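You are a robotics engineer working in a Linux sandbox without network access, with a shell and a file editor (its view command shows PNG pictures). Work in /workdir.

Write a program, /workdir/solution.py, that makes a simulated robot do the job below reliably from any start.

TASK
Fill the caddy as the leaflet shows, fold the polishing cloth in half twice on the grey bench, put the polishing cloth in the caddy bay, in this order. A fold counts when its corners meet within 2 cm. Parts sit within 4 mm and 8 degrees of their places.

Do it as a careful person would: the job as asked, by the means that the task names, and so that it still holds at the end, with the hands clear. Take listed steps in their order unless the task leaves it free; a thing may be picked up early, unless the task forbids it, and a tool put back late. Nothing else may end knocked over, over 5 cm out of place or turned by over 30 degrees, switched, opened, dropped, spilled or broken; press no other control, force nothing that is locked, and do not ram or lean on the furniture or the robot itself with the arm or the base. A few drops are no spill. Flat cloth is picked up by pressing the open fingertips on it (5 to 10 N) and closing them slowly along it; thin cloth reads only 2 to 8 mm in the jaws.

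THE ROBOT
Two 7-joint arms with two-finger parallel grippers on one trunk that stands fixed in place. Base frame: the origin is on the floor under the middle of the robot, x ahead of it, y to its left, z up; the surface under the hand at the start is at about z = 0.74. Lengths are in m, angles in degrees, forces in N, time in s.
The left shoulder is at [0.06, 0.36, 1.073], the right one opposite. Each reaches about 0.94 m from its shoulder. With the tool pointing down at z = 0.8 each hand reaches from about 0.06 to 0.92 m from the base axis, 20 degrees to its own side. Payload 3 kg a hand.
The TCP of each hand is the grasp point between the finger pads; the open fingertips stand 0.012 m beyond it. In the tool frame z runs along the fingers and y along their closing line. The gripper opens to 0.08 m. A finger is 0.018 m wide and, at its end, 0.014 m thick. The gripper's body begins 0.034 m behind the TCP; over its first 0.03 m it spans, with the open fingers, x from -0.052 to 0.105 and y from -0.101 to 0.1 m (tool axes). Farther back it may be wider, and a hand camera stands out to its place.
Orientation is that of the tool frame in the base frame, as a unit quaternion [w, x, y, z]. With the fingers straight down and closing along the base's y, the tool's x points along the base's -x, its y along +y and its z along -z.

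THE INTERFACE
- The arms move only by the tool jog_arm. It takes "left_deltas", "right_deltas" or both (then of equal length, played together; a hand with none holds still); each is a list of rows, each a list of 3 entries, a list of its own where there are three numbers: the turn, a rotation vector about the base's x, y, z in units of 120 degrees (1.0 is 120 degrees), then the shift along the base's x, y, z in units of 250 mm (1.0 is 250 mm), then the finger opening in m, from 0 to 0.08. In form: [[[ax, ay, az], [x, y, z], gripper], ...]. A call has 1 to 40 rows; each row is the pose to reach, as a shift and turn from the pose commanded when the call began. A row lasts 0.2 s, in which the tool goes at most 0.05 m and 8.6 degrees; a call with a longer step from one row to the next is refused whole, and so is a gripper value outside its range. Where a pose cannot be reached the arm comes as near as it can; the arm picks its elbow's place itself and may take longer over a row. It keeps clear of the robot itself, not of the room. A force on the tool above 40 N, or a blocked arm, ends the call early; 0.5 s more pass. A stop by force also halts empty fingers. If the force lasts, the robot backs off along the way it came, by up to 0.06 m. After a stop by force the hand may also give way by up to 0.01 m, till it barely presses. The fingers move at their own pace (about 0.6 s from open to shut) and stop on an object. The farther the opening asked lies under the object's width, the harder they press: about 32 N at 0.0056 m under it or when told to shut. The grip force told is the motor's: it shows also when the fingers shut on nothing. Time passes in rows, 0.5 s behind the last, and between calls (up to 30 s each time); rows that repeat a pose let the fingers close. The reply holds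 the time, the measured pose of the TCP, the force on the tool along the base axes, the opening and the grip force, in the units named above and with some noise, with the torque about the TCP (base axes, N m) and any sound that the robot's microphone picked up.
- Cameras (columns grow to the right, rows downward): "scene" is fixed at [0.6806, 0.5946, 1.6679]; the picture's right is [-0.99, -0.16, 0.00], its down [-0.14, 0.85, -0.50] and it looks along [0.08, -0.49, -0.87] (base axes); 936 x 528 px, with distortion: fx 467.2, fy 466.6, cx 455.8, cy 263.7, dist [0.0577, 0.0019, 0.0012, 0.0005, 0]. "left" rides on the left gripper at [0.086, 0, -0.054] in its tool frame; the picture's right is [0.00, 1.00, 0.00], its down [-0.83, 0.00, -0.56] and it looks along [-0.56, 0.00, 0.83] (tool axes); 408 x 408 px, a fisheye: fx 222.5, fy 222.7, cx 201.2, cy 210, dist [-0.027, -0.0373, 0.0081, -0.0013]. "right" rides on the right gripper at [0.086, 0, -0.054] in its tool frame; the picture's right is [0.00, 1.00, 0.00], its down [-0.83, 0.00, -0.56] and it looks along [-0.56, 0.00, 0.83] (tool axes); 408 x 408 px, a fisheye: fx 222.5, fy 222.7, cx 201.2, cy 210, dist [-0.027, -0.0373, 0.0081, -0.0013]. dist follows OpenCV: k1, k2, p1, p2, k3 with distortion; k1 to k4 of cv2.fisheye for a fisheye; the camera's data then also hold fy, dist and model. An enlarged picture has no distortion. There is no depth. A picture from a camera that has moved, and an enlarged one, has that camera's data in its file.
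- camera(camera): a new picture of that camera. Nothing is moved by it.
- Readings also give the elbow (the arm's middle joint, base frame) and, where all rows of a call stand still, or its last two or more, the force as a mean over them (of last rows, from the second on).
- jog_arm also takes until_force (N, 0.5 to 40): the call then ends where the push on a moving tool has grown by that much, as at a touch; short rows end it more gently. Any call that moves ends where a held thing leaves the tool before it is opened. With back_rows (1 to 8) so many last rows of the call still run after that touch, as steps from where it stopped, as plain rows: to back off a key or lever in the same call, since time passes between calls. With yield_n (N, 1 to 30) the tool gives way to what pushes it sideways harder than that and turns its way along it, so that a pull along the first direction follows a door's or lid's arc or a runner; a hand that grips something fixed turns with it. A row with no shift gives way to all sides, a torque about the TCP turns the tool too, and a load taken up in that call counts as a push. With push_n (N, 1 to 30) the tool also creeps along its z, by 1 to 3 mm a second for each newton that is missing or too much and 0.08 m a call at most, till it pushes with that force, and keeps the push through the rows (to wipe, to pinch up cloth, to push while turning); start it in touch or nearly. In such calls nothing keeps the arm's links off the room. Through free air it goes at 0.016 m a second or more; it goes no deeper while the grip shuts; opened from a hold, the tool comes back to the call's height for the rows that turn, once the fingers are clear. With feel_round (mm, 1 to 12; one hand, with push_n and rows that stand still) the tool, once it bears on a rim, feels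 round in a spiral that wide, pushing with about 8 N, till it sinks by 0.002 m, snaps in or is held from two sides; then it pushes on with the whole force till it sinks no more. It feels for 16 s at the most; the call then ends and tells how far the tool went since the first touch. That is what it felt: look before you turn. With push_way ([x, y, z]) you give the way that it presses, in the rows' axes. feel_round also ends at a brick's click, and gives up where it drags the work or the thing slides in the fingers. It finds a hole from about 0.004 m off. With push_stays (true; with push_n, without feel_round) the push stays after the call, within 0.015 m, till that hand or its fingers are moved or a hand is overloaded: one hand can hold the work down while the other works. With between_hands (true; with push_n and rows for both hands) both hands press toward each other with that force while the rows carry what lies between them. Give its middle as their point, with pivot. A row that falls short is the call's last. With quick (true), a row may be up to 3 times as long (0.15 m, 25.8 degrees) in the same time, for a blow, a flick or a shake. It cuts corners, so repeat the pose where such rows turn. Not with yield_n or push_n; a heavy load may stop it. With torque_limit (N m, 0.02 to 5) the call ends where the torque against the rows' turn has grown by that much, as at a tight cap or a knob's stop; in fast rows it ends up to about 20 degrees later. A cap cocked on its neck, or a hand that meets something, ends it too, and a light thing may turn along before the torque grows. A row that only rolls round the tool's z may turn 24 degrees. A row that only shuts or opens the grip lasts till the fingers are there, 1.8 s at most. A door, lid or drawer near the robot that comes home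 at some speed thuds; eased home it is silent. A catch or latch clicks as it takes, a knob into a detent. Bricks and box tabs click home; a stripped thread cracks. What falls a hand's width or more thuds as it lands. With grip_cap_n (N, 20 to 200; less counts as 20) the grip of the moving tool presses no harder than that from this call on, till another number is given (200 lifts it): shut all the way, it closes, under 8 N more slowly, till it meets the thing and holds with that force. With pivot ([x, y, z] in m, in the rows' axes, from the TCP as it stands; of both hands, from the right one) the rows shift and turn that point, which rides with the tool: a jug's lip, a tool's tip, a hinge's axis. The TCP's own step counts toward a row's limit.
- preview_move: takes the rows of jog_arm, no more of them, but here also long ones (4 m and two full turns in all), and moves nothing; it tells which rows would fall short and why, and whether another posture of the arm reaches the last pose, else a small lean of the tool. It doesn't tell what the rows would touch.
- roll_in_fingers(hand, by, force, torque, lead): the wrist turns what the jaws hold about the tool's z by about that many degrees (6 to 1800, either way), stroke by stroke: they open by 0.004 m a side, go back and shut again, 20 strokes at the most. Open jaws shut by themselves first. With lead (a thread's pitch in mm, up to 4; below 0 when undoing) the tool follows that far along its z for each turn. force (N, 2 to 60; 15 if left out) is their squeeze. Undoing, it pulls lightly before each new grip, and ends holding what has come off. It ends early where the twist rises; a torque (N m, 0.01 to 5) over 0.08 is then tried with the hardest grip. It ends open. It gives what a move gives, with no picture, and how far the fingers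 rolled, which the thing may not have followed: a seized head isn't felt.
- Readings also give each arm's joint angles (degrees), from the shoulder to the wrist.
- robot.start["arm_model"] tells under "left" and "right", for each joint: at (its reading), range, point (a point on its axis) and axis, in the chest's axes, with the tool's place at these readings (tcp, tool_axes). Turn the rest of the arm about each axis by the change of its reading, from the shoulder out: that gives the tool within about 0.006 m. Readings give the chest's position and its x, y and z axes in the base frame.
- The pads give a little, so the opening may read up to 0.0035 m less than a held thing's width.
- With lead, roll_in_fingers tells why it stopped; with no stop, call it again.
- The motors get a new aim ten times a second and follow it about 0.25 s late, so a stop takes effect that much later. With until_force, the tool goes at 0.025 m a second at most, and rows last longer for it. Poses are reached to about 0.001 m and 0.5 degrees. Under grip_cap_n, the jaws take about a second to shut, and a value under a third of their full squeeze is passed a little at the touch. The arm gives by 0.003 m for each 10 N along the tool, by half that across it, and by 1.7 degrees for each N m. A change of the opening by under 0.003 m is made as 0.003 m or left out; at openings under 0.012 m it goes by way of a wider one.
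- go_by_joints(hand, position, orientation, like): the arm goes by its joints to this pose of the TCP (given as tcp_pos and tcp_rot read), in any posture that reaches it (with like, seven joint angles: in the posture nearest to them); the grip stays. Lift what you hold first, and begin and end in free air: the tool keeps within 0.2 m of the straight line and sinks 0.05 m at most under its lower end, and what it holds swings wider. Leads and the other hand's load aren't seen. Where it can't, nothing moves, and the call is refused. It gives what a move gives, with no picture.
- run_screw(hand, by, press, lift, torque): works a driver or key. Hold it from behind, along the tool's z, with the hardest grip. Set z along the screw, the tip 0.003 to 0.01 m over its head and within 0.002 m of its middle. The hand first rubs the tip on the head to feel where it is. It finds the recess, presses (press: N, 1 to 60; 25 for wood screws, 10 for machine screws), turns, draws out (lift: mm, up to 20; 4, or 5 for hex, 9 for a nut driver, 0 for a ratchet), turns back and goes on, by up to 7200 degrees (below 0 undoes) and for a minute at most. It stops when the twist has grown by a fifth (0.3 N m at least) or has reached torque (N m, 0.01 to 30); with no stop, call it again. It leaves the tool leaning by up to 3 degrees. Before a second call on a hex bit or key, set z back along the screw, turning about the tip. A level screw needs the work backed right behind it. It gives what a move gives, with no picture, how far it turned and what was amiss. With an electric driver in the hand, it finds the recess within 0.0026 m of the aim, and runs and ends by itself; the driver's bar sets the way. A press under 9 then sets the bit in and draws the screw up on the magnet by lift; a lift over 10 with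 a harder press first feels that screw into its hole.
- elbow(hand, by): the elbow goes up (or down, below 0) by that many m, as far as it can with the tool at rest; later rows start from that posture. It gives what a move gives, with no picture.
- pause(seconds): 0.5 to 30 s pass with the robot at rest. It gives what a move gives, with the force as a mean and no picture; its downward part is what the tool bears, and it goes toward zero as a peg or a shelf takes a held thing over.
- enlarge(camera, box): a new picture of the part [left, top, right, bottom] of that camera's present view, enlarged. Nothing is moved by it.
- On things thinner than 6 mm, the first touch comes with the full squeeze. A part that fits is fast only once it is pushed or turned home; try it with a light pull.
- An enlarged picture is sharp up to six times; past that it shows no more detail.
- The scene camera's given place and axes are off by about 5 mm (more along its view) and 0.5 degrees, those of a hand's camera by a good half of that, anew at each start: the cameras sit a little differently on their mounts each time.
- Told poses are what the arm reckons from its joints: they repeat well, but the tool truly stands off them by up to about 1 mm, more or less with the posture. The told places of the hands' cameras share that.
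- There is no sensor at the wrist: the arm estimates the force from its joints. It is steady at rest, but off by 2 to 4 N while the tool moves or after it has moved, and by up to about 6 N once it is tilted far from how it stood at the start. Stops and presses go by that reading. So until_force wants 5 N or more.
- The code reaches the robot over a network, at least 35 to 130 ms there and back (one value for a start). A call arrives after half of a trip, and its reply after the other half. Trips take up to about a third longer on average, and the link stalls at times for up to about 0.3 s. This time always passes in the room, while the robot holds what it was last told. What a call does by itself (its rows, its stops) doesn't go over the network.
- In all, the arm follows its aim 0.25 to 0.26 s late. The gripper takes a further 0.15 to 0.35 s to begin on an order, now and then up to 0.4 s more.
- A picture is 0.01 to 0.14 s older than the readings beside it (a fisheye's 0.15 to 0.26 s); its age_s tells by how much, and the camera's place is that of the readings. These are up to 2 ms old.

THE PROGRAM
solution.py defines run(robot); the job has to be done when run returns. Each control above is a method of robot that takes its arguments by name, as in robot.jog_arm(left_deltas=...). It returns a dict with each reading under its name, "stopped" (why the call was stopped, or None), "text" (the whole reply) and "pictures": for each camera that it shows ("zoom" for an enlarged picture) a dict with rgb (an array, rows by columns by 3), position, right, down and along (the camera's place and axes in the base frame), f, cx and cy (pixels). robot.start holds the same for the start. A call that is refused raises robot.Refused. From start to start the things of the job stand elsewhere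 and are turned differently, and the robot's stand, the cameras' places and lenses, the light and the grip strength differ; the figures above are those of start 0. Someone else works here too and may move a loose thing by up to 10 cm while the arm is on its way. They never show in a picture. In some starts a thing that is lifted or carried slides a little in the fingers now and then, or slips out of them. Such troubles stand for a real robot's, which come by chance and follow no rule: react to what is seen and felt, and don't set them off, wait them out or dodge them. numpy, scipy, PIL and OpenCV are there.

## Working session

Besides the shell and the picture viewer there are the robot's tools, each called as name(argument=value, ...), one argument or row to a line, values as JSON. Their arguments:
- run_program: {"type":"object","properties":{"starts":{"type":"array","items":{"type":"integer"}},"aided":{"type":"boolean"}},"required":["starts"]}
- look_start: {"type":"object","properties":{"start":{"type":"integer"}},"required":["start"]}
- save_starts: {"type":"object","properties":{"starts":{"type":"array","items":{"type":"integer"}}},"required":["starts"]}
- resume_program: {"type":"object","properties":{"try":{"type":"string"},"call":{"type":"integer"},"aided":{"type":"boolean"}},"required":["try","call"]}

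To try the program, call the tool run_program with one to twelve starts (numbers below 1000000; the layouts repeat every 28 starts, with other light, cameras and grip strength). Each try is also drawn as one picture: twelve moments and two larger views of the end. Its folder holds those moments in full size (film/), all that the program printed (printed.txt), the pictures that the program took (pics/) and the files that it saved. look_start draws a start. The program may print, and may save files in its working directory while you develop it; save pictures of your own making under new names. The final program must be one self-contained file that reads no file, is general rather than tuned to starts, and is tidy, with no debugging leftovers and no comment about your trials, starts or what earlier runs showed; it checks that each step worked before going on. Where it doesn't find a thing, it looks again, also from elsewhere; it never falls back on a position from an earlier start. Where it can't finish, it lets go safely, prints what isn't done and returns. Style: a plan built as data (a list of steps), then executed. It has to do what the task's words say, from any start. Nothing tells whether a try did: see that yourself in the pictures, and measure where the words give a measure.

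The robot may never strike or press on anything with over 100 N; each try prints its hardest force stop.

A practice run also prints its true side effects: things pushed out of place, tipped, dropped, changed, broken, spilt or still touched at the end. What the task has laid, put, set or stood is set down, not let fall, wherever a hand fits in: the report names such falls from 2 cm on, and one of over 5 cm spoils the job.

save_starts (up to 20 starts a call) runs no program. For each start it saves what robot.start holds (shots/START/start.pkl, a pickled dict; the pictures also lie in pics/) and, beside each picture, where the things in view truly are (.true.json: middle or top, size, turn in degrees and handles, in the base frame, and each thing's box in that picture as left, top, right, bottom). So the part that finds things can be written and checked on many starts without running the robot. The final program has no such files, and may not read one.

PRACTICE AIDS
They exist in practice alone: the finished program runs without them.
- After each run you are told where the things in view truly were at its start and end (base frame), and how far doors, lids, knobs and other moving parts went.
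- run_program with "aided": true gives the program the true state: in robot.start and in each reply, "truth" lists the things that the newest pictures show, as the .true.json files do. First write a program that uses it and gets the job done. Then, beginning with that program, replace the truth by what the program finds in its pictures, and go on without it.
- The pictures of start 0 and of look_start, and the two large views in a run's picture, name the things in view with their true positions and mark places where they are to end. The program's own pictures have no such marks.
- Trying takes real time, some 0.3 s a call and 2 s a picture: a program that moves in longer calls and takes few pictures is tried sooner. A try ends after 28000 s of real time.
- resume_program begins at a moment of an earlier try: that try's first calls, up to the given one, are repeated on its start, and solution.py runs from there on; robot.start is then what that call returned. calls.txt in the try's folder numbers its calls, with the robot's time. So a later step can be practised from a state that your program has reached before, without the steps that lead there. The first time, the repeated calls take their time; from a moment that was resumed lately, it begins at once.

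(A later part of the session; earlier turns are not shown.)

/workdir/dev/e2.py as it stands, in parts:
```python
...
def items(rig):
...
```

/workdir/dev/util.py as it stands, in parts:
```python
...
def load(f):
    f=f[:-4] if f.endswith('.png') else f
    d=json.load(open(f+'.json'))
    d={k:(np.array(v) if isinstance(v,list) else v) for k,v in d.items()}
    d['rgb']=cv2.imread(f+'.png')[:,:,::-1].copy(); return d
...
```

```bash
cd /workdir; for f in e2 e16 e18 e20 e27 e30 e31 e32 e34; do echo "#### $f"; cat dev/$f.py; done; cat dev/util.py dev/tab.py
```

```text
#### e2

ITEMS=[("pocket spray",0.066,-0.066),("swab tube",0.064,0.0037),("dusting brush",0.056,0.0677)]
def items(rig):
    T={t["name"]:t for t in rig.robot.start["truth"]}
    front=T["grey bench"]["top"][0]-0.4
    cad=T["care caddy"]; psi=cad["yaw"]
    rig.move(left=Pose([0.45,0.35,0.95]),right=Pose([0.5,-0.3,0.95]))
    for name,h,u in ITEMS:
        p=T[name]["centre"]; relay=np.array([front+0.07,0.0])
        g=Pose(at(p,Z0+h),0,grip=0.06)
        rig.move(right=[g.up(0.1)]); rig.look("right")
        rig.move(right=[g,g])
        rig.move(right=g.but(grip=0.0)); g=g.but(grip=0.0)
        rig.look("right")
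        s=g.but(p=at(relay,Z0+h))
        rig.move(right=[g.up(0.1),s.up(0.1),s.up(0.005)])
        rig.move(right=s.up(-0.004),until_force=6,step=0.002)
        rig.move(right=rig.pose["right"].but(grip=0.06))
        rig.move(right=[rig.pose["right"].up(0.08),Pose([0.45,-0.3,0.92])])
        hole=np.array(cad["centre"][:2])+heading(psi)*u+heading(psi+90)*0.0988
        yaw=wrap(psi+180+55)-55
        g=Pose(at(relay,Z0+h),-45,grip=0.06)
        rig.move(left=[g.up(0.1)]); rig.look("left")
        rig.move(left=[g,g]); g=g.but(grip=0.0); rig.move(left=g)
        s=Pose(at(hole,Z0+h+0.004),yaw,grip=0)
        rig.move(left=[g.up(0.11),s.up(0.11),s.up(0.026)]); rig.look("left"); print(rig.thing(name),hole)
        ok=rig.move(left=s.up(-0.003),until_force=6,step=0.003)
        if rig.pose["left"].p[2]>s.p[2]+0.008:
            rig.play({"left":[rig.pose["left"]]*3},push_n=8,feel_round=4)
            rig.move(left=rig.pose["left"].but(p=at(rig.pose["left"].p,s.p[2]-0.003)),until_force=6,step=0.003)
        rig.move(left=rig.pose["left"].but(grip=0.05))
        rig.move(left=[rig.pose["left"].up(0.1),Pose([0.45,0.35,0.95])])
def run(robot):
    rig=Rig(robot); items(rig); rig.look("scene")
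#### e16

def run(robot):
    rig = Rig(robot); rig.truth = robot.start["truth"]; front=0.338; y=-0.05
    oc=truth(rig)
    a,b=oc[0,:2],oc[1,:2]; e=unit(a-b); f=np.array([e[1],-e[0]]); fa=angle_of(f)
    P=pair(at(a-e*0.018+f*0.033,Z0+0.014),at(b+e*0.018+f*0.033,Z0+0.014),fa,0.042); w=np.linalg.norm(a-b)-0.036
    pinch2(rig,P); close_up(rig); truth(rig)
    if min(rig.last[h+"_grip_width"] for h in SHOULDER)<0.001: return
    rig.move(**{h:p.but(grip=0).up(0.04) for h,p in P.items()},step=0.02)
    carry(rig,[(front+0.2,1.0),(front+0.36,1.05)],w,y,step=0.03); close_up(rig); truth(rig)
    carry(rig,[(front+0.20,0.86),(front+0.09,0.785)],w,y,step=0.025); close_up(rig); truth(rig)
    carry(rig,[(front+0.10,0.758)],w,y,step=0.01)
    rig.play({h:[rig.pose[h]]*3 for h in SHOULDER},push_n=4); close_up(rig); truth(rig)
    rig.play({h:[rig.pose[h].shifted([-0.005*k,0,0]).but(grip=min(0.05,0.01*k)) for k in range(1,9)] for h in SHOULDER},push_n=4); close_up(rig); truth(rig)
    park(rig); top_view(rig,front+0.17,y)
#### e18

def run(robot):
    rig = Rig(robot); rig.truth = robot.start["truth"]; front=0.338; y=-0.05
    w=np.linalg.norm(rig.pose["left"].p-rig.pose["right"].p); print(w, rig.pose)
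    carry(rig,[(front-0.03,0.90),(front-0.03,0.785)],w,y,step=0.03); gaps(truth(rig))
    carry(rig,[(front+0.0,0.77),(front+0.07,0.765)],w,y,step=0.02); close_up(rig,["left"]); gaps(truth(rig))
    carry(rig,[(front+0.16,0.765)],w,y,step=0.02); close_up(rig,["left"]); gaps(truth(rig))
    carry(rig,[(front+0.19,0.772,-25)],w,y,step=0.02); close_up(rig); gaps(truth(rig))
    rig.move(**{h:rig.pose[h].but(grip=0.012) for h in SHOULDER}); close_up(rig,["left"]); gaps(truth(rig))
    rig.move(**{h:rig.pose[h].shifted([0.025,0,0.008]) for h in SHOULDER},step=0.01); close_up(rig); gaps(truth(rig))
    park(rig); oc=top_view(rig,front+0.10,y); gaps(oc); rig.move(right=Pose([0.42,-0.42,0.95],45)); zoom_on(rig,[front+0.11,y,0.74],[0.1,0.17,0.01])
#### e20

def run(robot):
    rig = Rig(robot); rig.truth = robot.start["truth"]; front=0.338; y=-0.05
    oc=truth(rig)
    m=oc[:,:2].mean(0); e=unit(oc[0,:2]+oc[3,:2]-oc[1,:2]-oc[2,:2]); f=np.array([e[1],-e[0]]); fa=angle_of(f)
    L=Pose(at(m+f*0.07,Z0+0.018),fa,grip=0.08)
    rig.move(left=[L.up(0.05),L]); rig.play({"left":[L]*4},push_n=5)
    z=rig.pose["left"].p[2]
    rig.move(left=Pose([front+0.18,y,z],-90,grip=0.08),turn=6,push_n=5); gaps(truth(rig))
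    rig.move(left=[rig.pose["left"].up(0.05),Pose([front+0.16,y,0.93],0,(-30,0))]); rig.zoom("left",[50,50,360,360]); gaps(truth(rig))
    rig.move(**duo(front+0.18,y,0.85,0.22,0,grip=0.05))
    for w in (0.105,0.115):
        for sp in (0,5,10,15,20):
            D=duo(front+0.18,y,0.76,w,sp,grip=0.05); print(w,sp,preview(rig,left=[D["left"]],right=[D["right"]]).replace("\n"," ")[:300])
#### e27

def run(robot):
    rig = Rig(robot); rig.truth = robot.start["truth"]; front=0.338
    oc=truth(rig); y=-0.051
    rig.move(left=[rig.pose["left"].up(0.08)])
    scoop(rig,"left",front,y,35); close_up(rig,["left"]); gaps(truth(rig))
    def P(x,h,l): return Pose([front+x,y,Z0+h],-90,(l,0),0)
    rig.move(left=[P(0.01,0.06,35),P(0.07,0.115,15),P(0.12,0.135,-5)],step=0.02); rig.look("left"); gaps(truth(rig))
    rig.move(left=[P(0.17,0.11,-25),P(0.22,0.06,-35)],step=0.02); rig.look("left"); gaps(truth(rig))
    rig.move(left=[P(0.247,0.028,-25)],step=0.015); rig.look("left"); gaps(truth(rig))
    rig.move(left=rig.pose["left"].but(grip=0.016)); close_up(rig,["left"]); gaps(truth(rig))
    rig.move(left=[rig.pose["left"].shifted([0.015,0,0.02]),rig.pose["left"].shifted([0.02,0,0.05])],step=0.01); rig.look("left"); gaps(truth(rig))
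    oc=top_view(rig,front+0.17,y,"left"); gaps(oc); spread(oc)
#### e30

def run(robot):
    rig = Rig(robot); rig.truth = robot.start["truth"]; front=0.338
    oc=truth(rig); y=-0.051
    L=Pose([0.55,y,Z0+0.022],-180,grip=0.08)
    rig.move(left=[L.up(0.05),L]); rig.play({"left":[L]*4},push_n=5)
    z=rig.pose["left"].p[2]
    rig.move(left=[Pose([0.47,y,z],0),Pose([front-0.028+0.059,y,z],0)],step=0.02,turn=8,push_n=5); gaps(truth(rig))
    rig.move(left=[rig.pose["left"].up(0.08)]); rig.look("left")
    y-=0.01
    scoop(rig,"left",front,y,35); close_up(rig,["left"]); gaps(truth(rig))
    def P(x,h,l): return Pose([front+x,y,Z0+h],-90,(l,0),0)
    rig.move(left=[P(0.0,0.08,25),P(0.05,0.18,0)],step=0.025); rig.look("left"); gaps(truth(rig))
    bay=np.array([0.509,0.359]); t=-heading(-89)
    def Q(s,h,l): return Pose(at(bay+t*s+[0.01,0],Z0+h),1,-t*l,0)
    rig.move(left=[Q(-0.16,0.18,0),Q(-0.075,0.18,0),Q(-0.075,0.15,0)],step=0.025); rig.look("left"); gaps(truth(rig))
    rig.move(left=[Q(-0.04,0.11,15),Q(0.02,0.06,25)],step=0.02); rig.look("left"); gaps(truth(rig))
    rig.move(left=[Q(0.05,0.032,25)],step=0.015); rig.look("left"); gaps(truth(rig))
    rig.move(left=rig.pose["left"].but(grip=0.02)); close_up(rig,["left"]); gaps(truth(rig))
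    rig.move(left=[rig.pose["left"].shifted(at(t*0.012,0.025)),rig.pose["left"].shifted(at(t*0.015,0.06))],step=0.01); rig.look("left"); gaps(truth(rig))
    oc=top_view(rig,bay[0]-0.05,bay[1],"left"); gaps(oc); spread(oc)
#### e31

def run(robot):
    rig = Rig(robot); rig.truth = robot.start["truth"]; front=0.338
    off=0.034; y=-0.051-off
    scoop(rig,"left",front,y,35); close_up(rig,["left"]); gaps(truth(rig))
    def P(x,h,l): return Pose([front+x,y,Z0+h],-90,(l,0),0)
    rig.move(left=[P(0.0,0.08,25),P(0.05,0.185,0)],step=0.025); gaps(truth(rig))
    bay=np.array([0.509,0.359]); t=-heading(1)
    def Q(s,h,l): return Pose(at(bay+t*s+[0,-off],Z0+h),-89,-t*l,0)
    rig.move(left=[Q(-0.06,0.185,0),Q(-0.065,0.155,0)],step=0.025); rig.look("left"); gaps(truth(rig))
    rig.move(left=[Q(-0.04,0.115,15),Q(0.025,0.06,20)],step=0.02); rig.look("left"); gaps(truth(rig))
    rig.move(left=[Q(0.06,0.04,20),Q(0.055,0.028,20)],step=0.015); rig.look("left"); gaps(truth(rig))
    rig.move(left=rig.pose["left"].but(grip=0.02)); close_up(rig,["left"]); gaps(truth(rig))
    rig.move(left=[rig.pose["left"].shifted(at(t*0.012,0.025)),rig.pose["left"].shifted(at(t*0.015,0.06))],step=0.01); rig.look("left"); gaps(truth(rig))
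    oc=top_view(rig,bay[0]-0.05,bay[1],"left"); gaps(oc); spread(oc)
#### e32

def run(robot):
    rig = Rig(robot); rig.truth = robot.start["truth"]; front=0.338
    oc=truth(rig); y=-0.051
    for x in (0.478,0.468):
        L=Pose([x,y,Z0+0.02],0,grip=0.08)
        rig.move(left=[L.up(0.05),L],step=0.02); rig.play({"left":[L]*6},push_n=10); gaps(truth(rig))
        rig.move(left=[rig.pose["left"].up(0.06)]); gaps(truth(rig))
        rig.move(left=Pose([0.5,0.08,0.83],-90)); rig.zoom("left",[100,40,300,240]); gaps(truth(rig))
#### e34

def run(robot):
    rig = Rig(robot); rig.truth = robot.start["truth"]; front=0.338
    c=np.array([0.645,0.063]); e=heading(-105); f=heading(165)
    rig.move(left=Pose([0.55,0.2,0.9],-100),right=Pose([0.40,-0.17,0.92],40,(-8,-8)))
    G=Pose(at(c+e*0.02+f*0.014,Z0+0.014),-105,grip=0.04)
    pinch2(rig,dict(left=G)); close_up(rig,["left"]); truth(rig)
    G=G.but(grip=0)
    for p in ([0.63,0.06,0.83],[0.62,0.10,0.88],[0.62,0.13,0.90],[0.62,0.15,0.92],[0.62,0.18,0.94]):
        rig.move(left=G.but(p=p),step=0.025); rig.zoom("right",[80,40,320,280]); truth(rig)
import json,cv2,numpy as np,sys,glob,pickle
sys.path.insert(0,'/workdir/dev')
from lib import project
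def load(f):
    f=f[:-4] if f.endswith('.png') else f
    d=json.load(open(f+'.json'))
    d={k:(np.array(v) if isinstance(v,list) else v) for k,v in d.items()}
    d['rgb']=cv2.imread(f+'.png')[:,:,::-1].copy(); return d
def ortho(pic,c,half,z,res=0.001,yaw=0):
    n=int(2*half/res); g=(np.arange(n)-(n-1)/2)*res
    U,V=np.meshgrid(g,g); a=np.radians(yaw)
    X=c[0]+U*np.cos(a)+V*np.sin(a); Y=c[1]+U*np.sin(a)-V*np.cos(a)
    uv=project(pic,np.stack([X,Y,np.full_like(X,z)],-1)).astype(np.float32)
    return cv2.remap(pic['rgb'],uv[...,0],uv[...,1],cv2.INTER_CUBIC)
import pickle, json, cv2, numpy as np
for s in range(40):
    d=pickle.load(open(f'shots/{s}/start.pkl','rb'))
    T={}
    for c in ['scene','left','right']:
        for t in json.load(open(f'shots/{s}/pics/000_{c}.true.json'))['things']: T[t['name']]=t
    b=np.array(T['grey bench']['top'][:2])
    r=lambda n:(np.array(T[n]['centre'][:2])-b).round(3).tolist() if n in T else None
    c=T['polishing cloth']
    print(s,'bench',b,T['grey bench']['yaw'],'caddy',T['care caddy']['centre'][:2],T['care caddy']['yaw'],'spr',r('pocket spray'),'sw',r('swab tube'),'br',r('dusting brush'),'cl',r('polishing cloth'),c['lies_open'],(np.array(c['own_corners'])[:,:2]-b).round(2).tolist() if abs(c['lies_open']-.25)>.005 else '', r('care caddy leaflet'), set(T)-{'grey bench','care caddy','pocket spray','swab tube','dusting brush','polishing cloth','caddy bay','care caddy leaflet'} or '')
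```

```bash
cd /workdir; python3 dev/tab.py | head -28; cat shots/17/pics/000_scene.true.json | head -c 3500; cat dev/tile.py; ls runs
```

```text
0 bench [0.938 0.125] -90.0 caddy [0.741, 0.37] -88.0 spr [-0.2, -0.35] sw [-0.108, -0.337] br [-0.304, -0.371] cl [-0.197, -0.089] 0.25  None 
1 bench [0.888 0.075] -90.0 caddy [0.838, 0.248] 18.0 spr [-0.2, -0.35] sw [-0.091, -0.345] br [-0.295, -0.321] cl [-0.197, -0.089] 0.25  None 
2 bench [0.738 0.125] -90.0 caddy [0.683, 0.342] 178.0 spr [-0.2, -0.35] sw [-0.123, -0.324] br [-0.304, -0.378] cl [-0.197, -0.089] 0.25  None 
3 bench [0.738 0.075] -90.0 caddy [0.667, 0.325] 168.0 spr [-0.2, -0.35] sw [-0.11, -0.325] br [-0.293, -0.349] cl [-0.197, -0.089] 0.25  None 
4 bench [0.838 0.075] -90.0 caddy [0.783, 0.377] 89.0 spr [-0.2, -0.35] sw [-0.099, -0.332] br [-0.315, -0.352] cl [-0.197, -0.089] 0.25  None 
5 bench [0.888 0.025] -90.0 caddy [0.688, 0.304] -90.0 spr [-0.2, -0.35] sw [-0.089, -0.338] br [-0.298, -0.345] cl [-0.197, -0.089] 0.25  None 
6 bench [0.838 0.125] -90.0 caddy [0.758, 0.331] 2.0 spr [-0.2, -0.35] sw [-0.109, -0.324] br [-0.295, -0.339] cl [-0.197, -0.089] 0.25  None 
7 bench [0.738 0.125] -90.0 caddy [0.541, 0.385] -89.0 spr [-0.2, -0.35] sw [-0.086, -0.334] br [-0.316, -0.339] cl [-0.197, -0.089] 0.25  None 
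8 bench [0.838 0.125] -90.0 caddy [0.638, 0.395] -90.0 spr [-0.2, -0.35] sw [-0.086, -0.337] br [-0.31, -0.336] cl [-0.197, -0.089] 0.25  None 
9 bench [0.888 0.075] -90.0 caddy [0.688, 0.345] -90.0 spr [-0.2, -0.35] sw [-0.129, -0.33] br [-0.31, -0.352] cl [-0.197, -0.089] 0.25  None 
10 bench [0.838 0.075] -90.0 caddy [0.641, 0.306] -91.0 spr [-0.2, -0.35] sw [-0.113, -0.33] br [-0.297, -0.374] cl [-0.197, -0.089] 0.25  None 
11 bench [0.838 0.125] -90.0 caddy [0.638, 0.395] -90.0 spr [-0.2, -0.35] sw [-0.112, -0.328] br [-0.293, -0.326] cl [-0.197, -0.089] 0.25  None 
12 bench [0.788 0.125] -90.0 caddy [0.586, 0.401] -89.0 spr [-0.2, -0.35] sw [-0.104, -0.341] br [-0.309, -0.343] cl [-0.197, -0.089] 0.25  [0.201, -0.007] 
13 bench [0.838 0.075] -90.0 caddy [0.762, 0.316] -174.0 spr [-0.2, -0.35] sw [-0.112, -0.338] br [-0.314, -0.332] cl [-0.197, -0.089] 0.25  None 
14 bench [0.738 0.125] -90.0 caddy [0.676, 0.477] 87.0 spr [-0.2, -0.35] sw [-0.106, -0.326] br [-0.287, -0.335] cl [-0.197, -0.089] 0.25  [0.212, 0.037] 
15 bench [0.938 0.125] -90.0 caddy [0.854, 0.251] -9.0 spr [-0.2, -0.35] sw [-0.108, -0.351] br [-0.311, -0.341] cl [-0.199, -0.086] 0.28 [[-0.17, -0.02], [-0.23, -0.07], [-0.25, -0.2], [-0.08, -0.05]] None 
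16 bench [0.838 0.075] -90.0 caddy [0.636, 0.345] -90.0 spr [-0.2, -0.35] sw [-0.121, -0.334] br [-0.306, -0.362] cl [-0.197, -0.089] 0.25  None 
17 bench [0.738 0.125] -90.0 caddy [0.539, 0.36] -89.0 spr [-0.2, -0.35] sw [-0.108, -0.327] br [-0.296, -0.331] cl [-0.197, -0.089] 0.25  None 
18 bench [0.888 0.125] -90.0 caddy [0.691, 0.423] -89.0 spr [-0.2, -0.35] sw [-0.092, -0.331] br [-0.285, -0.351] cl [-0.197, -0.089] 0.25  None 
19 bench [0.788 0.075] -90.0 caddy [0.718, 0.419] 163.0 spr [-0.2, -0.35] sw [-0.105, -0.331] br [-0.292, -0.345] cl [-0.197, -0.089] 0.25  [0.202, 0.021] 
20 bench [0.838 0.125] -90.0 caddy [0.639, 0.388] -90.0 spr [-0.2, -0.35] sw [-0.117, -0.329] br [-0.305, -0.355] cl [-0.197, -0.089] 0.25  None 
21 bench [0.788 0.075] -90.0 caddy [0.584, 0.366] -90.0 spr [-0.2, -0.35] sw [-0.086, -0.349] br [-0.319, -0.331] cl [-0.197, -0.089] 0.25  None 
22 bench [0.688 0.075] -90.0 caddy [0.601, 0.253] 5.0 spr [-0.2, -0.35] sw [-0.11, -0.35] br [-0.288, -0.321] cl [-0.197, -0.089] 0.25  [0.205, 0.08] 
23 bench [0.888 0.125] -90.0 caddy [0.688, 0.395] -90.0 spr [-0.2, -0.35] sw [-0.113, -0.333] br [-0.286, -0.372] cl [-0.197, -0.089] 0.25  None 
24 bench [0.888 0.125] -90.0 caddy [0.688, 0.395] -90.0 spr [-0.2, -0.35] sw [-0.119, -0.333] br [-0.292, -0.359] cl [-0.197, -0.089] 0.25  None 
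25 bench [0.838 0.125] -90.0 caddy [0.636, 0.357] -90.0 spr [-0.2, -0.35] sw [-0.107, -0.332] br [-0.295, -0.345] cl [-0.197, -0.089] 0.25  None 
26 bench [0.838 0.075] -90.0 caddy [0.638, 0.345] -90.0 spr [-0.2, -0.35] sw [-0.108, -0.34] br [-0.299, -0.347] cl [-0.197, -0.089] 0.25  None 
27 bench [0.788 0.075] -90.0 caddy [0.588, 0.345] -90.0 spr [-0.2, -0.35] sw [-0.098, -0.335] br [-0.307, -0.34] cl [-0.197, -0.089] 0.25  None 
{"time_s": 0.0, "things": [{"name": "care caddy", "centre": [0.539, 0.36, 0.752], "size": [0.2, 0.256, 0.024], "yaw": -89.0, "tilt": 0, "foot_top_z": [0.74, 0.764], "box": [277, 317, 491, 477]}, {"name": "pocket spray", "centre": [0.538, -0.225, 0.789], "size": [0.032, 0.032, 0.098], "yaw": -90.0, "tilt": 0, "foot_top_z": [0.74, 0.838], "box": [480, 146, 496, 189]}, {"name": "swab tube", "centre": [0.63, -0.202, 0.776], "size": [0.021, 0.021, 0.072], "yaw": -96.0, "tilt": 0, "foot_top_z": [0.74, 0.812], "box": [441, 155, 451, 187]}, {"name": "dusting brush", "centre": [0.442, -0.206, 0.781], "size": [0.027, 0.027, 0.083], "yaw": -87.0, "tilt": 0, "foot_top_z": [0.74, 0.823], "box": [522, 163, 536, 200]}, {"name": "polishing cloth", "centre": [0.541, 0.036, 0.755], "corners": [[0.499, -0.083, 0.741], [0.539, -0.094, 0.741], [0.645, 0.063, 0.741], [0.503, 0.122, 0.753]], "top_z": 0.792, "own_corners": [[0.573, 0.102, 0.746], [0.51, 0.059, 0.741], [0.499, -0.083, 0.741], [0.645, 0.063, 0.741]], "lies_open": 0.25, "box": [398, 212, 489, 285]}, {"name": "grey bench", "top": [0.738, 0.125, 0.74], "size": [1.29, 0.8], "yaw": -90.0}, {"name": "caddy bay", "top": [0.511, 0.359, 0.744], "size": [0.192, 0.192], "yaw": -89.0}]}import sys,cv2,numpy as np
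# tile.py out cols width files...
out,cols,w=sys.argv[1],int(sys.argv[2]),int(sys.argv[3])
ims=[]
for f in sys.argv[4:]:
    im=cv2.imread(f); h=int(im.shape[0]*w/im.shape[1]); im=cv2.resize(im,(w,h),interpolation=cv2.INTER_AREA if w<im.shape[1] else cv2.INTER_CUBIC)
    cv2.putText(im,f.split('/')[-1][:-4],(4,16),0,0.55,(0,255,255),1); ims.append(im)
rows=[]
for i in range(0,len(ims),cols):
    r=ims[i:i+cols]; H=max(a.shape[0] for a in r)
    r=[np.pad(a,((0,H-a.shape[0]),(0,0),(0,0))) for a in r]+[np.zeros((H,w,3),np.uint8)]*(cols-len(r))
    rows.append(np.hstack(r))
cv2.imwrite(out,np.vstack(rows))
002_start1
004_start18
005_start18
006_start17
007_start17
008_start17
009_start17
010_start17
011_start17
012_start17
013_start17
014_start17
015_start17
016_start17
017_start17
018_start17
019_start17
020_start17
021_start17
022_start17
023_start17
024_start17
025_start17
026_start17
027_start17
028_start17
029_start17
030_start17
031_start17
032_start17
033_start17
034_start17
035_start17
036_start17
037_start17
038_start17
039_start17
040_start17
041_start17
```

```bash
cd /workdir; python3 dev/tile.py out/a.png 4 468 $(for s in 0 1 2 3 4 5 6 7 8 9 10 11 12 13 14 15; do echo shots/$s/pics/000_scene.png; done)
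```

```text
(no output)
```

View /workdir/out/a.png

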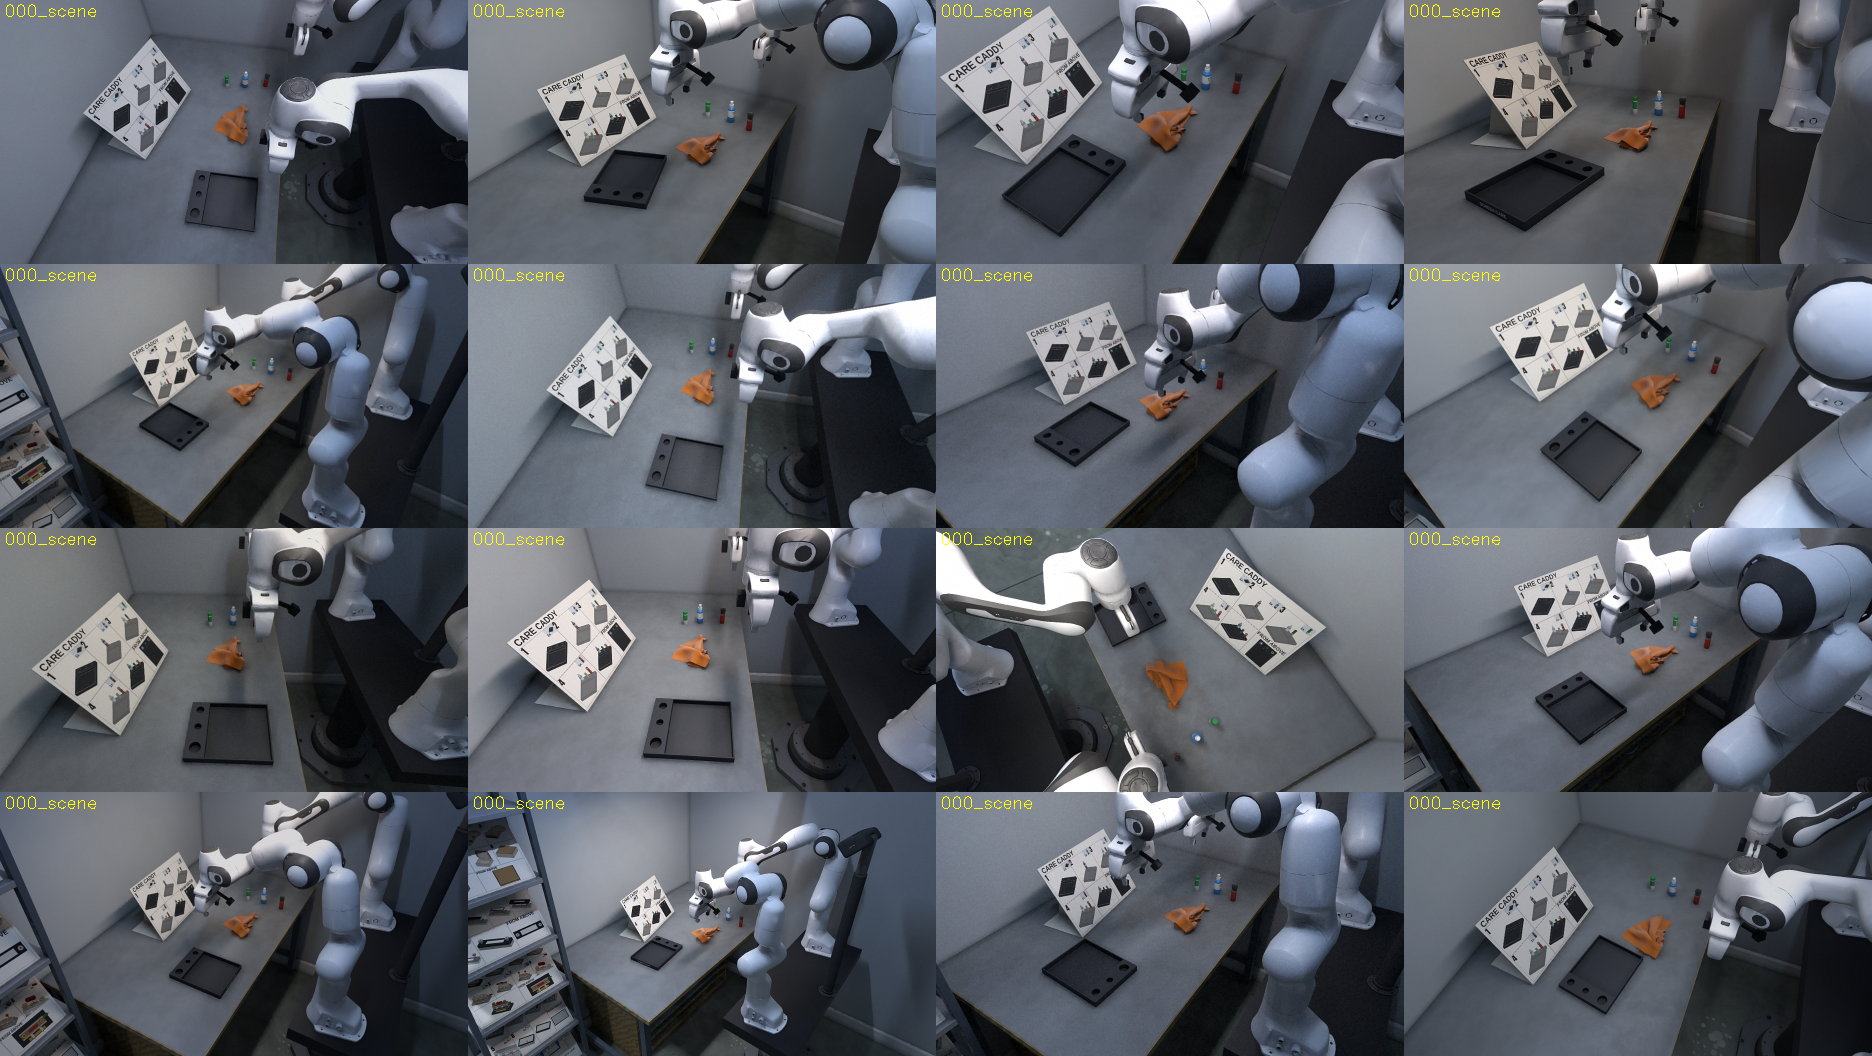

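```bash
cd /workdir; python3 - <<'E'
import pickle,numpy as np
for s in range(28):
    d=pickle.load(open(f'shots/{s}/start.pkl','rb'))
    print(s,d['left_tcp_pos'],d['left_tcp_rot'],d['right_tcp_pos'],d['right_tcp_rot'],d['chest position'], d['left_grip_width'], [round(d['pictures'][c]['f']) for c in ('left','right')], d['pictures']['left']['rgb'].shape, d['pictures']['left'].get('model'))
print(d.keys()); print({k:v for k,v in d['pictures']['left'].items() if k!='rgb'}); print(d['text'])
E
python3 dev/tile.py out/a.png 6 312 $(for s in 0 1 2 3 4 5 6 7 8 9 10 11 12 13 14 15 17 22; do echo shots/$s/pics/000_left.png; done); grep -n "" runs/007_start17/calls.txt | head -70; cat runs/007_start17/printed.txt | head -80
```

```text
0 [0.5963, 0.2537, 1.011] [0.0, -0.001, 1.0, 0.0] [0.55, -0.1944, 1.0417] [0.0, 0.0, 1.0, 0.0] [0.0001, 0.0001, 1.0728] 0.0799 [222, 222] (408, 408, 3) fisheye
1 [0.6711, 0.1828, 1.0729] [0.0, -0.001, 1.0, 0.0] [0.5883, -0.3495, 1.0071] [0.0, 0.0, 1.0, 0.001] [-0.0, 0.0001, 1.073] 0.0799 [222, 222] (408, 408, 3) fisheye
2 [0.4851, 0.2161, 1.0109] [0.0, -0.001, 1.0, 0.0] [0.5003, -0.2695, 1.0146] [0.0, 0.0, 1.0, 0.0] [-0.0, 0.0001, 1.073] 0.0799 [222, 222] (408, 408, 3) fisheye
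3 [0.5945, 0.2307, 1.0255] [-0.001, 0.0, 1.0, 0.0] [0.5945, -0.3041, 1.0236] [0.0, -0.001, 1.0, 0.0] [0.0, 0.0, 1.0729] 0.08 [222, 222] (408, 408, 3) fisheye
4 [0.6197, 0.2636, 1.0539] [0.0, 0.0, 1.0, 0.0] [0.6021, -0.3265, 0.9876] [0.0, 0.0, 1.0, 0.0] [-0.0, -0.0, 1.0731] 0.08 [222, 222] (408, 408, 3) fisheye
5 [0.5299, 0.0974, 1.0144] [0.0, -0.001, 1.0, 0.0] [0.5952, -0.2946, 1.0162] [0.0, 0.0, 1.0, 0.0] [0.0001, -0.0001, 1.0729] 0.08 [222, 222] (408, 408, 3) fisheye
6 [0.4835, 0.1913, 0.9807] [0.0, 0.0, 1.0, 0.0] [0.5998, -0.3017, 1.0259] [-0.001, 0.0, 1.0, 0.0] [0.0, -0.0, 1.0729] 0.08 [222, 222] (408, 408, 3) fisheye
7 [0.539, 0.1727, 1.0634] [0.002, 0.001, 1.0, 0.002] [0.535, -0.1913, 1.057] [0.0, 0.0, 1.0, 0.0] [-0.0001, -0.0001, 1.073] 0.0799 [222, 222] (408, 408, 3) fisheye
8 [0.5546, 0.2058, 1.0103] [0.0, -0.001, 1.0, 0.0] [0.5681, -0.2155, 1.0647] [0.0, -0.001, 1.0, 0.0] [0.0001, -0.0, 1.073] 0.0799 [222, 222] (408, 408, 3) fisheye
9 [0.5216, 0.1639, 1.0395] [0.0, 0.0, 1.0, 0.0] [0.5556, -0.2469, 1.0468] [0.0, -0.001, 1.0, 0.0] [-0.0, 0.0001, 1.073] 0.0801 [222, 222] (408, 408, 3) fisheye
10 [0.5962, 0.1758, 1.0741] [0.0, 0.0, 1.0, 0.0] [0.4633, -0.2531, 1.0205] [-0.001, 0.001, 1.0, 0.0] [-0.0001, 0.0001, 1.0732] 0.08 [222, 222] (408, 408, 3) fisheye
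11 [0.5163, 0.2676, 1.0557] [0.0, 0.0, 1.0, 0.0] [0.5595, -0.2749, 1.0864] [0.0, 0.0, 1.0, 0.0] [-0.0, 0.0002, 1.0731] 0.0801 [222, 222] (408, 408, 3) fisheye
12 [0.6402, 0.2503, 0.9871] [0.001, 0.0, 1.0, 0.0] [0.5988, -0.2625, 1.0166] [0.001, -0.001, 1.0, 0.0] [-0.0, 0.0, 1.0729] 0.0802 [222, 222] (408, 408, 3) fisheye
13 [0.5299, 0.1741, 1.0247] [-0.001, -0.001, 1.0, 0.0] [0.5582, -0.2893, 1.0499] [0.0, 0.0, 1.0, 0.0] [0.0, 0.0001, 1.0729] 0.08 [222, 222] (408, 408, 3) fisheye
14 [0.6413, 0.2474, 1.0224] [0.0, 0.0, 1.0, 0.0] [0.6159, -0.159, 1.0172] [-0.001, 0.001, 1.0, 0.001] [-0.0001, 0.0, 1.0731] 0.08 [222, 222] (408, 408, 3) fisheye
15 [0.5008, 0.1856, 1.0624] [0.0, 0.0, 1.0, 0.0] [0.4782, -0.2375, 1.0093] [0.0, 0.0, 1.0, 0.0] [0.0, -0.0, 1.0731] 0.0799 [222, 222] (408, 408, 3) fisheye
16 [0.6154, 0.2043, 1.0825] [0.001, 0.0, 1.0, -0.001] [0.4575, -0.255, 0.9885] [0.0, -0.001, 1.0, 0.0] [0.0001, -0.0001, 1.073] 0.0801 [222, 222] (408, 408, 3) fisheye
17 [0.5185, 0.2442, 1.0794] [0.001, -0.002, 1.0, 0.001] [0.4828, -0.2618, 0.9943] [0.0, -0.003, 1.0, 0.0] [0.0, 0.0001, 1.073] 0.08 [222, 222] (408, 408, 3) fisheye
18 [0.5233, 0.1808, 1.0673] [0.001, 0.0, 1.0, 0.0] [0.549, -0.2302, 1.0836] [0.0, 0.0, 1.0, 0.0] [-0.0001, 0.0001, 1.0729] 0.08 [222, 222] (408, 408, 3) fisheye
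19 [0.6121, 0.184, 1.0125] [0.0, 0.0, 1.0, 0.0] [0.5963, -0.3505, 0.9979] [0.001, 0.0, 1.0, 0.0] [-0.0001, 0.0, 1.073] 0.08 [222, 222] (408, 408, 3) fisheye
20 [0.6341, 0.2374, 1.0555] [0.0, 0.0, 1.0, 0.0] [0.5167, -0.2765, 1.0123] [0.0, -0.001, 1.0, 0.0] [0.0, 0.0002, 1.073] 0.0801 [222, 222] (408, 408, 3) fisheye
21 [0.6069, 0.2511, 0.9851] [0.0, 0.0, 1.0, 0.0] [0.5454, -0.2124, 1.0816] [0.0, 0.0, 1.0, -0.001] [0.0, 0.0, 1.0731] 0.0799 [222, 222] (408, 408, 3) fisheye
22 [0.6069, 0.1629, 1.0263] [0.0, 0.0, 1.0, 0.0] [0.5144, -0.2538, 0.9919] [0.0, 0.0, 1.0, 0.0] [0.0001, 0.0, 1.073] 0.0799 [222, 222] (408, 408, 3) fisheye
23 [0.4771, 0.2139, 0.9914] [0.0, -0.001, 1.0, 0.0] [0.6122, -0.2014, 1.06] [0.0, 0.0, 1.0, 0.0] [-0.0, 0.0, 1.073] 0.0799 [222, 222] (408, 408, 3) fisheye
24 [0.618, 0.2609, 1.036] [0.0, 0.0, 1.0, 0.0] [0.5825, -0.2166, 1.0852] [0.0, 0.0, 1.0, 0.0] [-0.0001, -0.0, 1.073] 0.08 [222, 222] (408, 408, 3) fisheye
25 [0.5659, 0.2716, 1.0799] [0.0, 0.0, 1.0, 0.0] [0.4951, -0.1901, 0.9906] [0.0, 0.001, 1.0, 0.0] [0.0002, 0.0001, 1.0728] 0.0799 [222, 222] (408, 408, 3) fisheye
26 [0.5581, 0.1799, 1.0554] [0.0, -0.001, 1.0, 0.0] [0.578, -0.2471, 1.0752] [0.001, -0.001, 1.0, 0.0] [-0.0, 0.0, 1.073] 0.08 [222, 222] (408, 408, 3) fisheye
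27 [0.539, 0.2158, 1.0732] [0.0, -0.001, 1.0, 0.0] [0.5468, -0.2736, 1.0566] [0.0, 0.0, 1.0, 0.0] [-0.0, -0.0, 1.0729] 0.0799 [222, 222] (408, 408, 3) fisheye
dict_keys(['stopped', 'text', 't', 'left_tcp_pos', 'left_tcp_rot', 'left_force', 'left_torque', 'left_grip_width', 'left_gripper_force', 'left_joint angles', 'left_elbow', 'right_tcp_pos', 'right_tcp_rot', 'right_force', 'right_torque', 'right_grip_width', 'right_gripper_force', 'right_joint angles', 'right_elbow', 'chest position', 'chest axes', 'pictures', 'arm_model'])
{'position': array([0.4531, 0.2155, 1.1268]), 'right': array([-9.e-04,  1.e+00, -8.e-04]), 'down': array([0.8271, 0.0012, 0.5619]), 'along': array([ 5.619e-01, -2.000e-04, -8.271e-01]), 'f': 222.5, 'cx': 201.2, 'cy': 210.0, 'fy': 222.7, 'dist': array([-0.027 , -0.0373,  0.0081, -0.0013]), 'model': 'fisheye', 'age_s': 0.24}
t: 0.0
left_tcp_pos: [0.539, 0.2158, 1.0732]
left_tcp_rot: [0.0, -0.001, 1.0, 0.0]
left_force: [0.0, 0.0, 0.0]
left_torque: [0.0, 0.0, 0.0]
left_grip_width: 0.0799
left_gripper_force: 0.0
left_joint angles: [9.6, -8.1, 6.9, 127.5, 1.1, 60.5, 15.9]
left_elbow: [0.094, 0.3439, 1.3971]
right_tcp_pos: [0.5468, -0.2736, 1.0566]
right_tcp_rot: [0.0, 0.0, 1.0, 0.0]
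right_force: [0.0, 0.0, 0.0]
right_torque: [0.0, 0.0, 0.0]
right_grip_width: 0.0799
right_gripper_force: 0.1
right_joint angles: [5.4, -8.2, 4.5, 130.2, 0.8, 57.9, 9.5]
right_elbow: [0.0961, -0.3501, 1.3971]
chest position: [-0.0, -0.0, 1.0729]
chest axes: [[1.0, 0.0004, 0.0], [-0.0004, 1.0, 0.0], [0.0, 0.0, 1.0]]
1:1 1.6 s jog_arm
2:2 2.7 s jog_arm
3:3 2.8 s camera
4:4 4.2 s jog_arm
5:5 5.8 s jog_arm
6:6 5.9 s camera
7:7 9.1 s jog_arm
8:8 10.8 s jog_arm
9:9 12.0 s jog_arm
10:10 14.5 s jog_arm
11:11 17.7 s jog_arm
12:12 17.7 s camera
13:13 19.9 s jog_arm
14:14 21.6 s jog_arm
15:15 26.7 s jog_arm
16:16 26.8 s camera
17:17 28.3 s jog_arm
18:18 46.7 s jog_arm
19:19 47.4 s jog_arm
20:20 49.4 s jog_arm
21:21 53.2 s jog_arm
22:22 54.9 s jog_arm
23:23 55.0 s camera
24:24 56.4 s jog_arm
25:25 57.8 s jog_arm
26:26 57.8 s camera
27:27 61.2 s jog_arm
28:28 63.0 s jog_arm
29:29 64.1 s jog_arm
30:30 67.4 s jog_arm
31:31 70.0 s jog_arm
32:32 70.0 s camera
33:33 71.4 s jog_arm
34:34 72.8 s jog_arm
35:35 77.9 s jog_arm
36:36 78.0 s camera
37:37 79.4 s jog_arm
38:38 96.5 s jog_arm
39:39 97.6 s jog_arm
40:40 98.8 s jog_arm
41:41 102.3 s jog_arm
42:42 104.3 s jog_arm
43:43 104.3 s camera
44:44 105.7 s jog_arm
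45:45 107.1 s jog_arm
46:46 107.2 s camera
47:47 110.2 s jog_arm
48:48 111.7 s jog_arm
49:49 112.9 s jog_arm
50:50 116.2 s jog_arm
51:51 118.6 s jog_arm
52:52 118.7 s camera
53:53 120.0 s jog_arm
54:54 121.6 s jog_arm
55:55 126.8 s jog_arm
56:56 126.8 s camera
57:57 128.3 s jog_arm
58:58 134.0 s jog_arm
59:59 134.8 s jog_arm
60:60 136.4 s jog_arm
61:61 140.0 s jog_arm
62:62 140.1 s camera
  t=1.6 real 1.3 rows 5  l [0.4494, 0.3498, 0.9496] F[1.9, -0.6, 0.7] w0.08 g0.0 | r [0.4996, -0.3003, 0.95] F[-0.1, 1.1, -0.9] w0.08 g0.0  
  t=2.7 real 0.9 rows 3  r [0.5378, -0.2248, 0.9054] F[1.8, -1.0, -1.3] w0.06 g0.1  
  t=4.2 real 1.1 rows 4  r [0.5373, -0.2251, 0.8063] F[1.0, 1.5, -1.3] w0.06 g0.0  
  t=5.8 real 1.5 rows 1  r [0.5372, -0.225, 0.8063] F[0.7, 1.7, -1.2] w0.0312 g22.8  
  t=9.1 real 3.8 rows 13  r [0.407, 0.0003, 0.811] F[-0.5, 0.0, -1.3] w0.0312 g22.4  
  t=10.8 real 1.7 rows 5 {'until_force': 6} r [0.4081, 0.0006, 0.8064] F[-0.7, -0.2, -1.3] w0.0312 g22.5 stopped in row 5 (right hand): the force on the tool changed by as much as was asked; the commanded pose now lies on the row's line, as far along as the tool got ["stopped in row 5 (right hand): the force on the tool changed by as much as was asked; the commanded pose now lies on the row's line, as far along as the tool got"]
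  t=12.0 real 0.9 rows 1  r [0.4081, 0.0006, 0.8064] F[-0.4, -0.2, -1.8] w0.0602 g0.0  
  t=14.5 real 2.6 rows 10  r [0.449, -0.3004, 0.9198] F[0.4, 0.4, -1.2] w0.08 g0.0  
  t=17.7 real 2.2 rows 9  l [0.408, 0.0013, 0.9063] F[0.2, -1.3, 0.3] w0.06 g0.1  
  t=19.9 real 1.6 rows 4  l [0.4084, -0.0, 0.8058] F[1.6, 0.3, -0.2] w0.06 g0.0  
  t=21.6 real 2.0 rows 1  l [0.4084, 0.0001, 0.8057] F[1.6, 0.3, -0.2] w0.0312 g22.7  
  t=26.7 real 7.4 rows 23  l [0.6367, 0.4276, 0.8363] F[0.9, -0.6, -1.1] w0.0312 g22.8  
{'name': 'pocket spray', 'centre': [0.637, 0.429, 0.819], 'size': [0.032, 0.032, 0.098], 'yaw': 46.0, 'tilt': 0, 'foot_top_z': [0.77, 0.868]} [0.63663309 0.42771425]
  t=28.3 real 2.3 rows 10 {'until_force': 6} l [0.6364, 0.4276, 0.8283] F[1.2, -0.4, 1.5] w0.0312 g23.5 stopped in row 5 (left hand): the force on the tool changed by as much as was asked; the commanded pose now lies on the row's line, as far along as the tool got ["stopped in row 5 (left hand): the force on the tool changed by as much as was asked; the commanded pose now lies on the row's line, as far along as the tool got"]
  t=46.7 real 30.5 rows 3 {'push_n': 8, 'feel_round': 4} l [0.6326, 0.4289, 0.8081] F[0.5, -10.2, 12.4] w0.031 g22.5  ['the left tool went since the first touch: [-0.0037, 0.0017, -0.0015]']
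  t=47.4 real 2.0 rows 1 {'until_force': 6} l [0.6327, 0.4288, 0.808] F[0.1, -9.6, 13.9] w0.031 g23.4  
  t=49.4 real 3.3 rows 1  l [0.6327, 0.4288, 0.8081] F[0.9, -2.3, -0.3] w0.05 g0.1  
   OFF left [-0.0022  0.0036 -0.0053]
  t=53.2 real 3.6 rows 15  l [0.4478, 0.3536, 0.9447] F[4.1, 0.2, 0.0] w0.08 g0.1  
  t=54.9 real 2.7 rows 6  r [0.6294, -0.2024, 0.9037] F[0.8, -0.2, -0.4] w0.06 g0.1  
  t=56.4 real 1.5 rows 4  r [0.6293, -0.2028, 0.8034] F[0.3, 0.5, -1.0] w0.06 g0.0  
  t=57.8 real 1.4 rows 1  r [0.6294, -0.2028, 0.8035] F[0.5, 0.5, -1.0] w0.0205 g23.3  
  t=61.2 real 5.2 rows 14  r [0.407, -0.0006, 0.8087] F[0.0, -0.2, -1.5] w0.0205 g23.3  
  t=63.0 real 2.8 rows 5 {'until_force': 6} r [0.4072, -0.0005, 0.8034] F[0.2, -0.8, -0.2] w0.0205 g23.3 stopped in row 5 (right hand): the force on the tool changed by as much as was asked; the commanded pose now lies on the row's line, as far along as the tool got ["stopped in row 5 (right hand): the force on the tool changed by as much as was asked; the commanded pose now lies on the row's line, as far along as the tool got"]
  t=64.1 real 1.1 rows 1  r [0.4072, -0.0005, 0.8034] F[0.3, -0.8, -0.8] w0.0605 g0.1  
  t=67.4 real 3.0 rows 10  r [0.4499, -0.3001, 0.9194] F[1.6, -0.3, -1.3] w0.08 g0.1  
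  t=70.0 real 2.9 rows 9  l [0.4077, -0.0006, 0.9036] F[1.5, 0.5, 0.1] w0.06 g0.1  
  t=71.4 real 1.3 rows 4  l [0.4086, -0.0001, 0.8034] F[2.3, -1.4, 2.3] w0.06 g0.1  
  t=72.8 real 1.4 rows 1  l [0.4087, -0.0001, 0.8034] F[2.3, -1.5, 2.3] w0.0205 g23.2  
  t=77.9 real 8.3 rows 23  l [0.639, 0.358, 0.8342] F[3.4, -1.4, 0.1] w0.0205 g23.4  
{'name': 'swab tube', 'centre': [0.639, 0.358, 0.807], 'size': [0.021, 0.021, 0.072], 'yaw': 40.0, 'tilt': 1, 'foot_top_z': [0.771, 0.843]} [0.63784953 0.35802486]
  t=79.4 real 1.4 rows 10 {'until_force': 6} l [0.6379, 0.3575, 0.8276] F[2.4, -0.9, 0.9] w0.0205 g22.9 stopped in row 4 (left hand): the force on the tool changed by as much as was asked; the commanded pose now lies on the row's line, as far along as the tool got ["stopped in row 4 (left hand): the force on the tool changed by as much as was asked; the commanded pose now lies on the row's line, as far along as the tool got"]
  t=96.5 real 27.2 rows 3 {'push_n': 8, 'feel_round': 4} l [0.6407, 0.3532, 0.823] F[2.8, 1.6, 6.5] w0.0205 g23.1  ['the left tool went since the first touch: [0.0026, -0.0043, -0.0042]']
  t=97.6 real 2.3 rows 6 {'until_force': 6} l [0.6396, 0.3528, 0.8227] F[0.5, -0.3, 0.2] w0.0205 g23.0 stopped in row 2 (left hand): the force on the tool changed by as much as was asked; the commanded pose now lies on the row's line, as far along as the tool got ["stopped in row 2 (left hand): the force on the tool changed by as much as was asked; the commanded pose now lies on the row's line, as far along as the tool got"]
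  t=98.8 real 1.7 rows 1  l [0.6396, 0.3528, 0.8226] F[0.8, -0.1, -0.3] w0.0505 g0.0  
  t=102.3 real 3.1 rows 15  l [0.4492, 0.3496, 0.9495] F[3.1, 0.7, -0.9] w0.08 g0.0  
  t=104.3 real 2.3 rows 3  r [0.4417, -0.2072, 0.8956] F[1.4, 0.6, -1.2] w0.06 g0.0  
  t=105.7 real 1.0 rows 4  r [0.4416, -0.2072, 0.7958] F[-0.1, 0.9, 0.5] w0.06 g0.1  
  t=107.1 real 1.5 rows 1  r [0.4417, -0.2073, 0.7958] F[-0.1, 0.8, 0.5] w0.0227 g23.0  
  t=110.2 real 4.3 rows 12  r [0.4079, -0.0004, 0.8011] F[-0.6, 0.6, -0.2] w0.0227 g23.1  
  t=111.7 real 2.5 rows 5 {'until_force': 6} r [0.4083, -0.0014, 0.7957] F[0.8, 0.5, -0.4] w0.0227 g22.8 stopped in row 5 (right hand): the force on the tool changed by as much as was asked; the commanded pose now lies on the row's line, as far along as the tool got ["stopped in row 5 (right hand): the force on the tool changed by as much as was asked; the commanded pose now lies on the row's line, as far along as the tool got"]
  t=112.9 real 1.0 rows 1  r [0.4083, -0.0014, 0.7957] F[0.8, 0.4, -0.5] w0.0597 g0.1  
  t=116.2 real 2.8 rows 10  r [0.4497, -0.2987, 0.9198] F[0.0, 0.2, -0.3] w0.0798 g0.1  
  t=118.6 real 2.9 rows 9  l [0.407, -0.0019, 0.8955] F[1.7, -0.1, 1.9] w0.06 g0.0  
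  t=120.0 real 1.5 rows 4  l [0.4074, -0.0006, 0.7955] F[1.9, 0.5, 1.6] w0.06 g0.2  
  t=121.6 real 1.9 rows 1  l [0.4073, -0.0005, 0.7954] F[1.8, 0.5, 1.5] w0.0225 g23.4  
  t=126.8 real 7.7 rows 23  l [0.639, 0.2934, 0.8265] F[0.9, -0.1, -0.1] w0.0225 g23.5  
{'name': 'dusting brush', 'centre': [0.639, 0.295, 0.812], 'size': [0.027, 0.027, 0.083], 'yaw': 49.0, 'tilt': 0, 'foot_top_z': [0.771, 0.854]} [0.63896648 0.29403461]
  t=128.3 real 2.3 rows 10 {'until_force': 6} l [0.6385, 0.2931, 0.8194] F[2.2, 0.0, 0.1] w0.0225 g23.1 stopped in row 4 (left hand): the force on the tool changed by as much as was asked; the commanded pose now lies on the row's line, as far along as the tool got ["stopped in row 4 (left hand): the force on the tool changed by as much as was asked; the commanded pose now lies on the row's line, as far along as the tool got"]
  t=134.0 real 13.1 rows 3 {'push_n': 8, 'feel_round': 4} l [0.6368, 0.2901, 0.7994] F[2.7, -0.2, -0.3] w0.0225 g22.9 stopped in row 3 (left hand): it sank and bears again, or is held from two sides; the commanded pose is now the measured one ['the left tool went since the first touch: [-0.0018, -0.0025, -0.0197]', 'stopped in row 3 (left hand): it sank and bears again, or is held from two sides; the commanded pose is now the measured one']
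  t=134.8 real 2.4 rows 1 {'until_force': 6} l [0.6369, 0.2902, 0.7993] F[1.4, 0.2, 4.0] w0.0225 g22.4  
  t=136.4 real 2.7 rows 1  l [0.6369, 0.2902, 0.7994] F[3.0, -0.3, -0.4] w0.0495 g0.0  
  t=140.0 real 3.6 rows 15  l [0.4498, 0.3498, 0.9496] F[2.9, 1.0, 0.7] w0.0795 g0.1  
```

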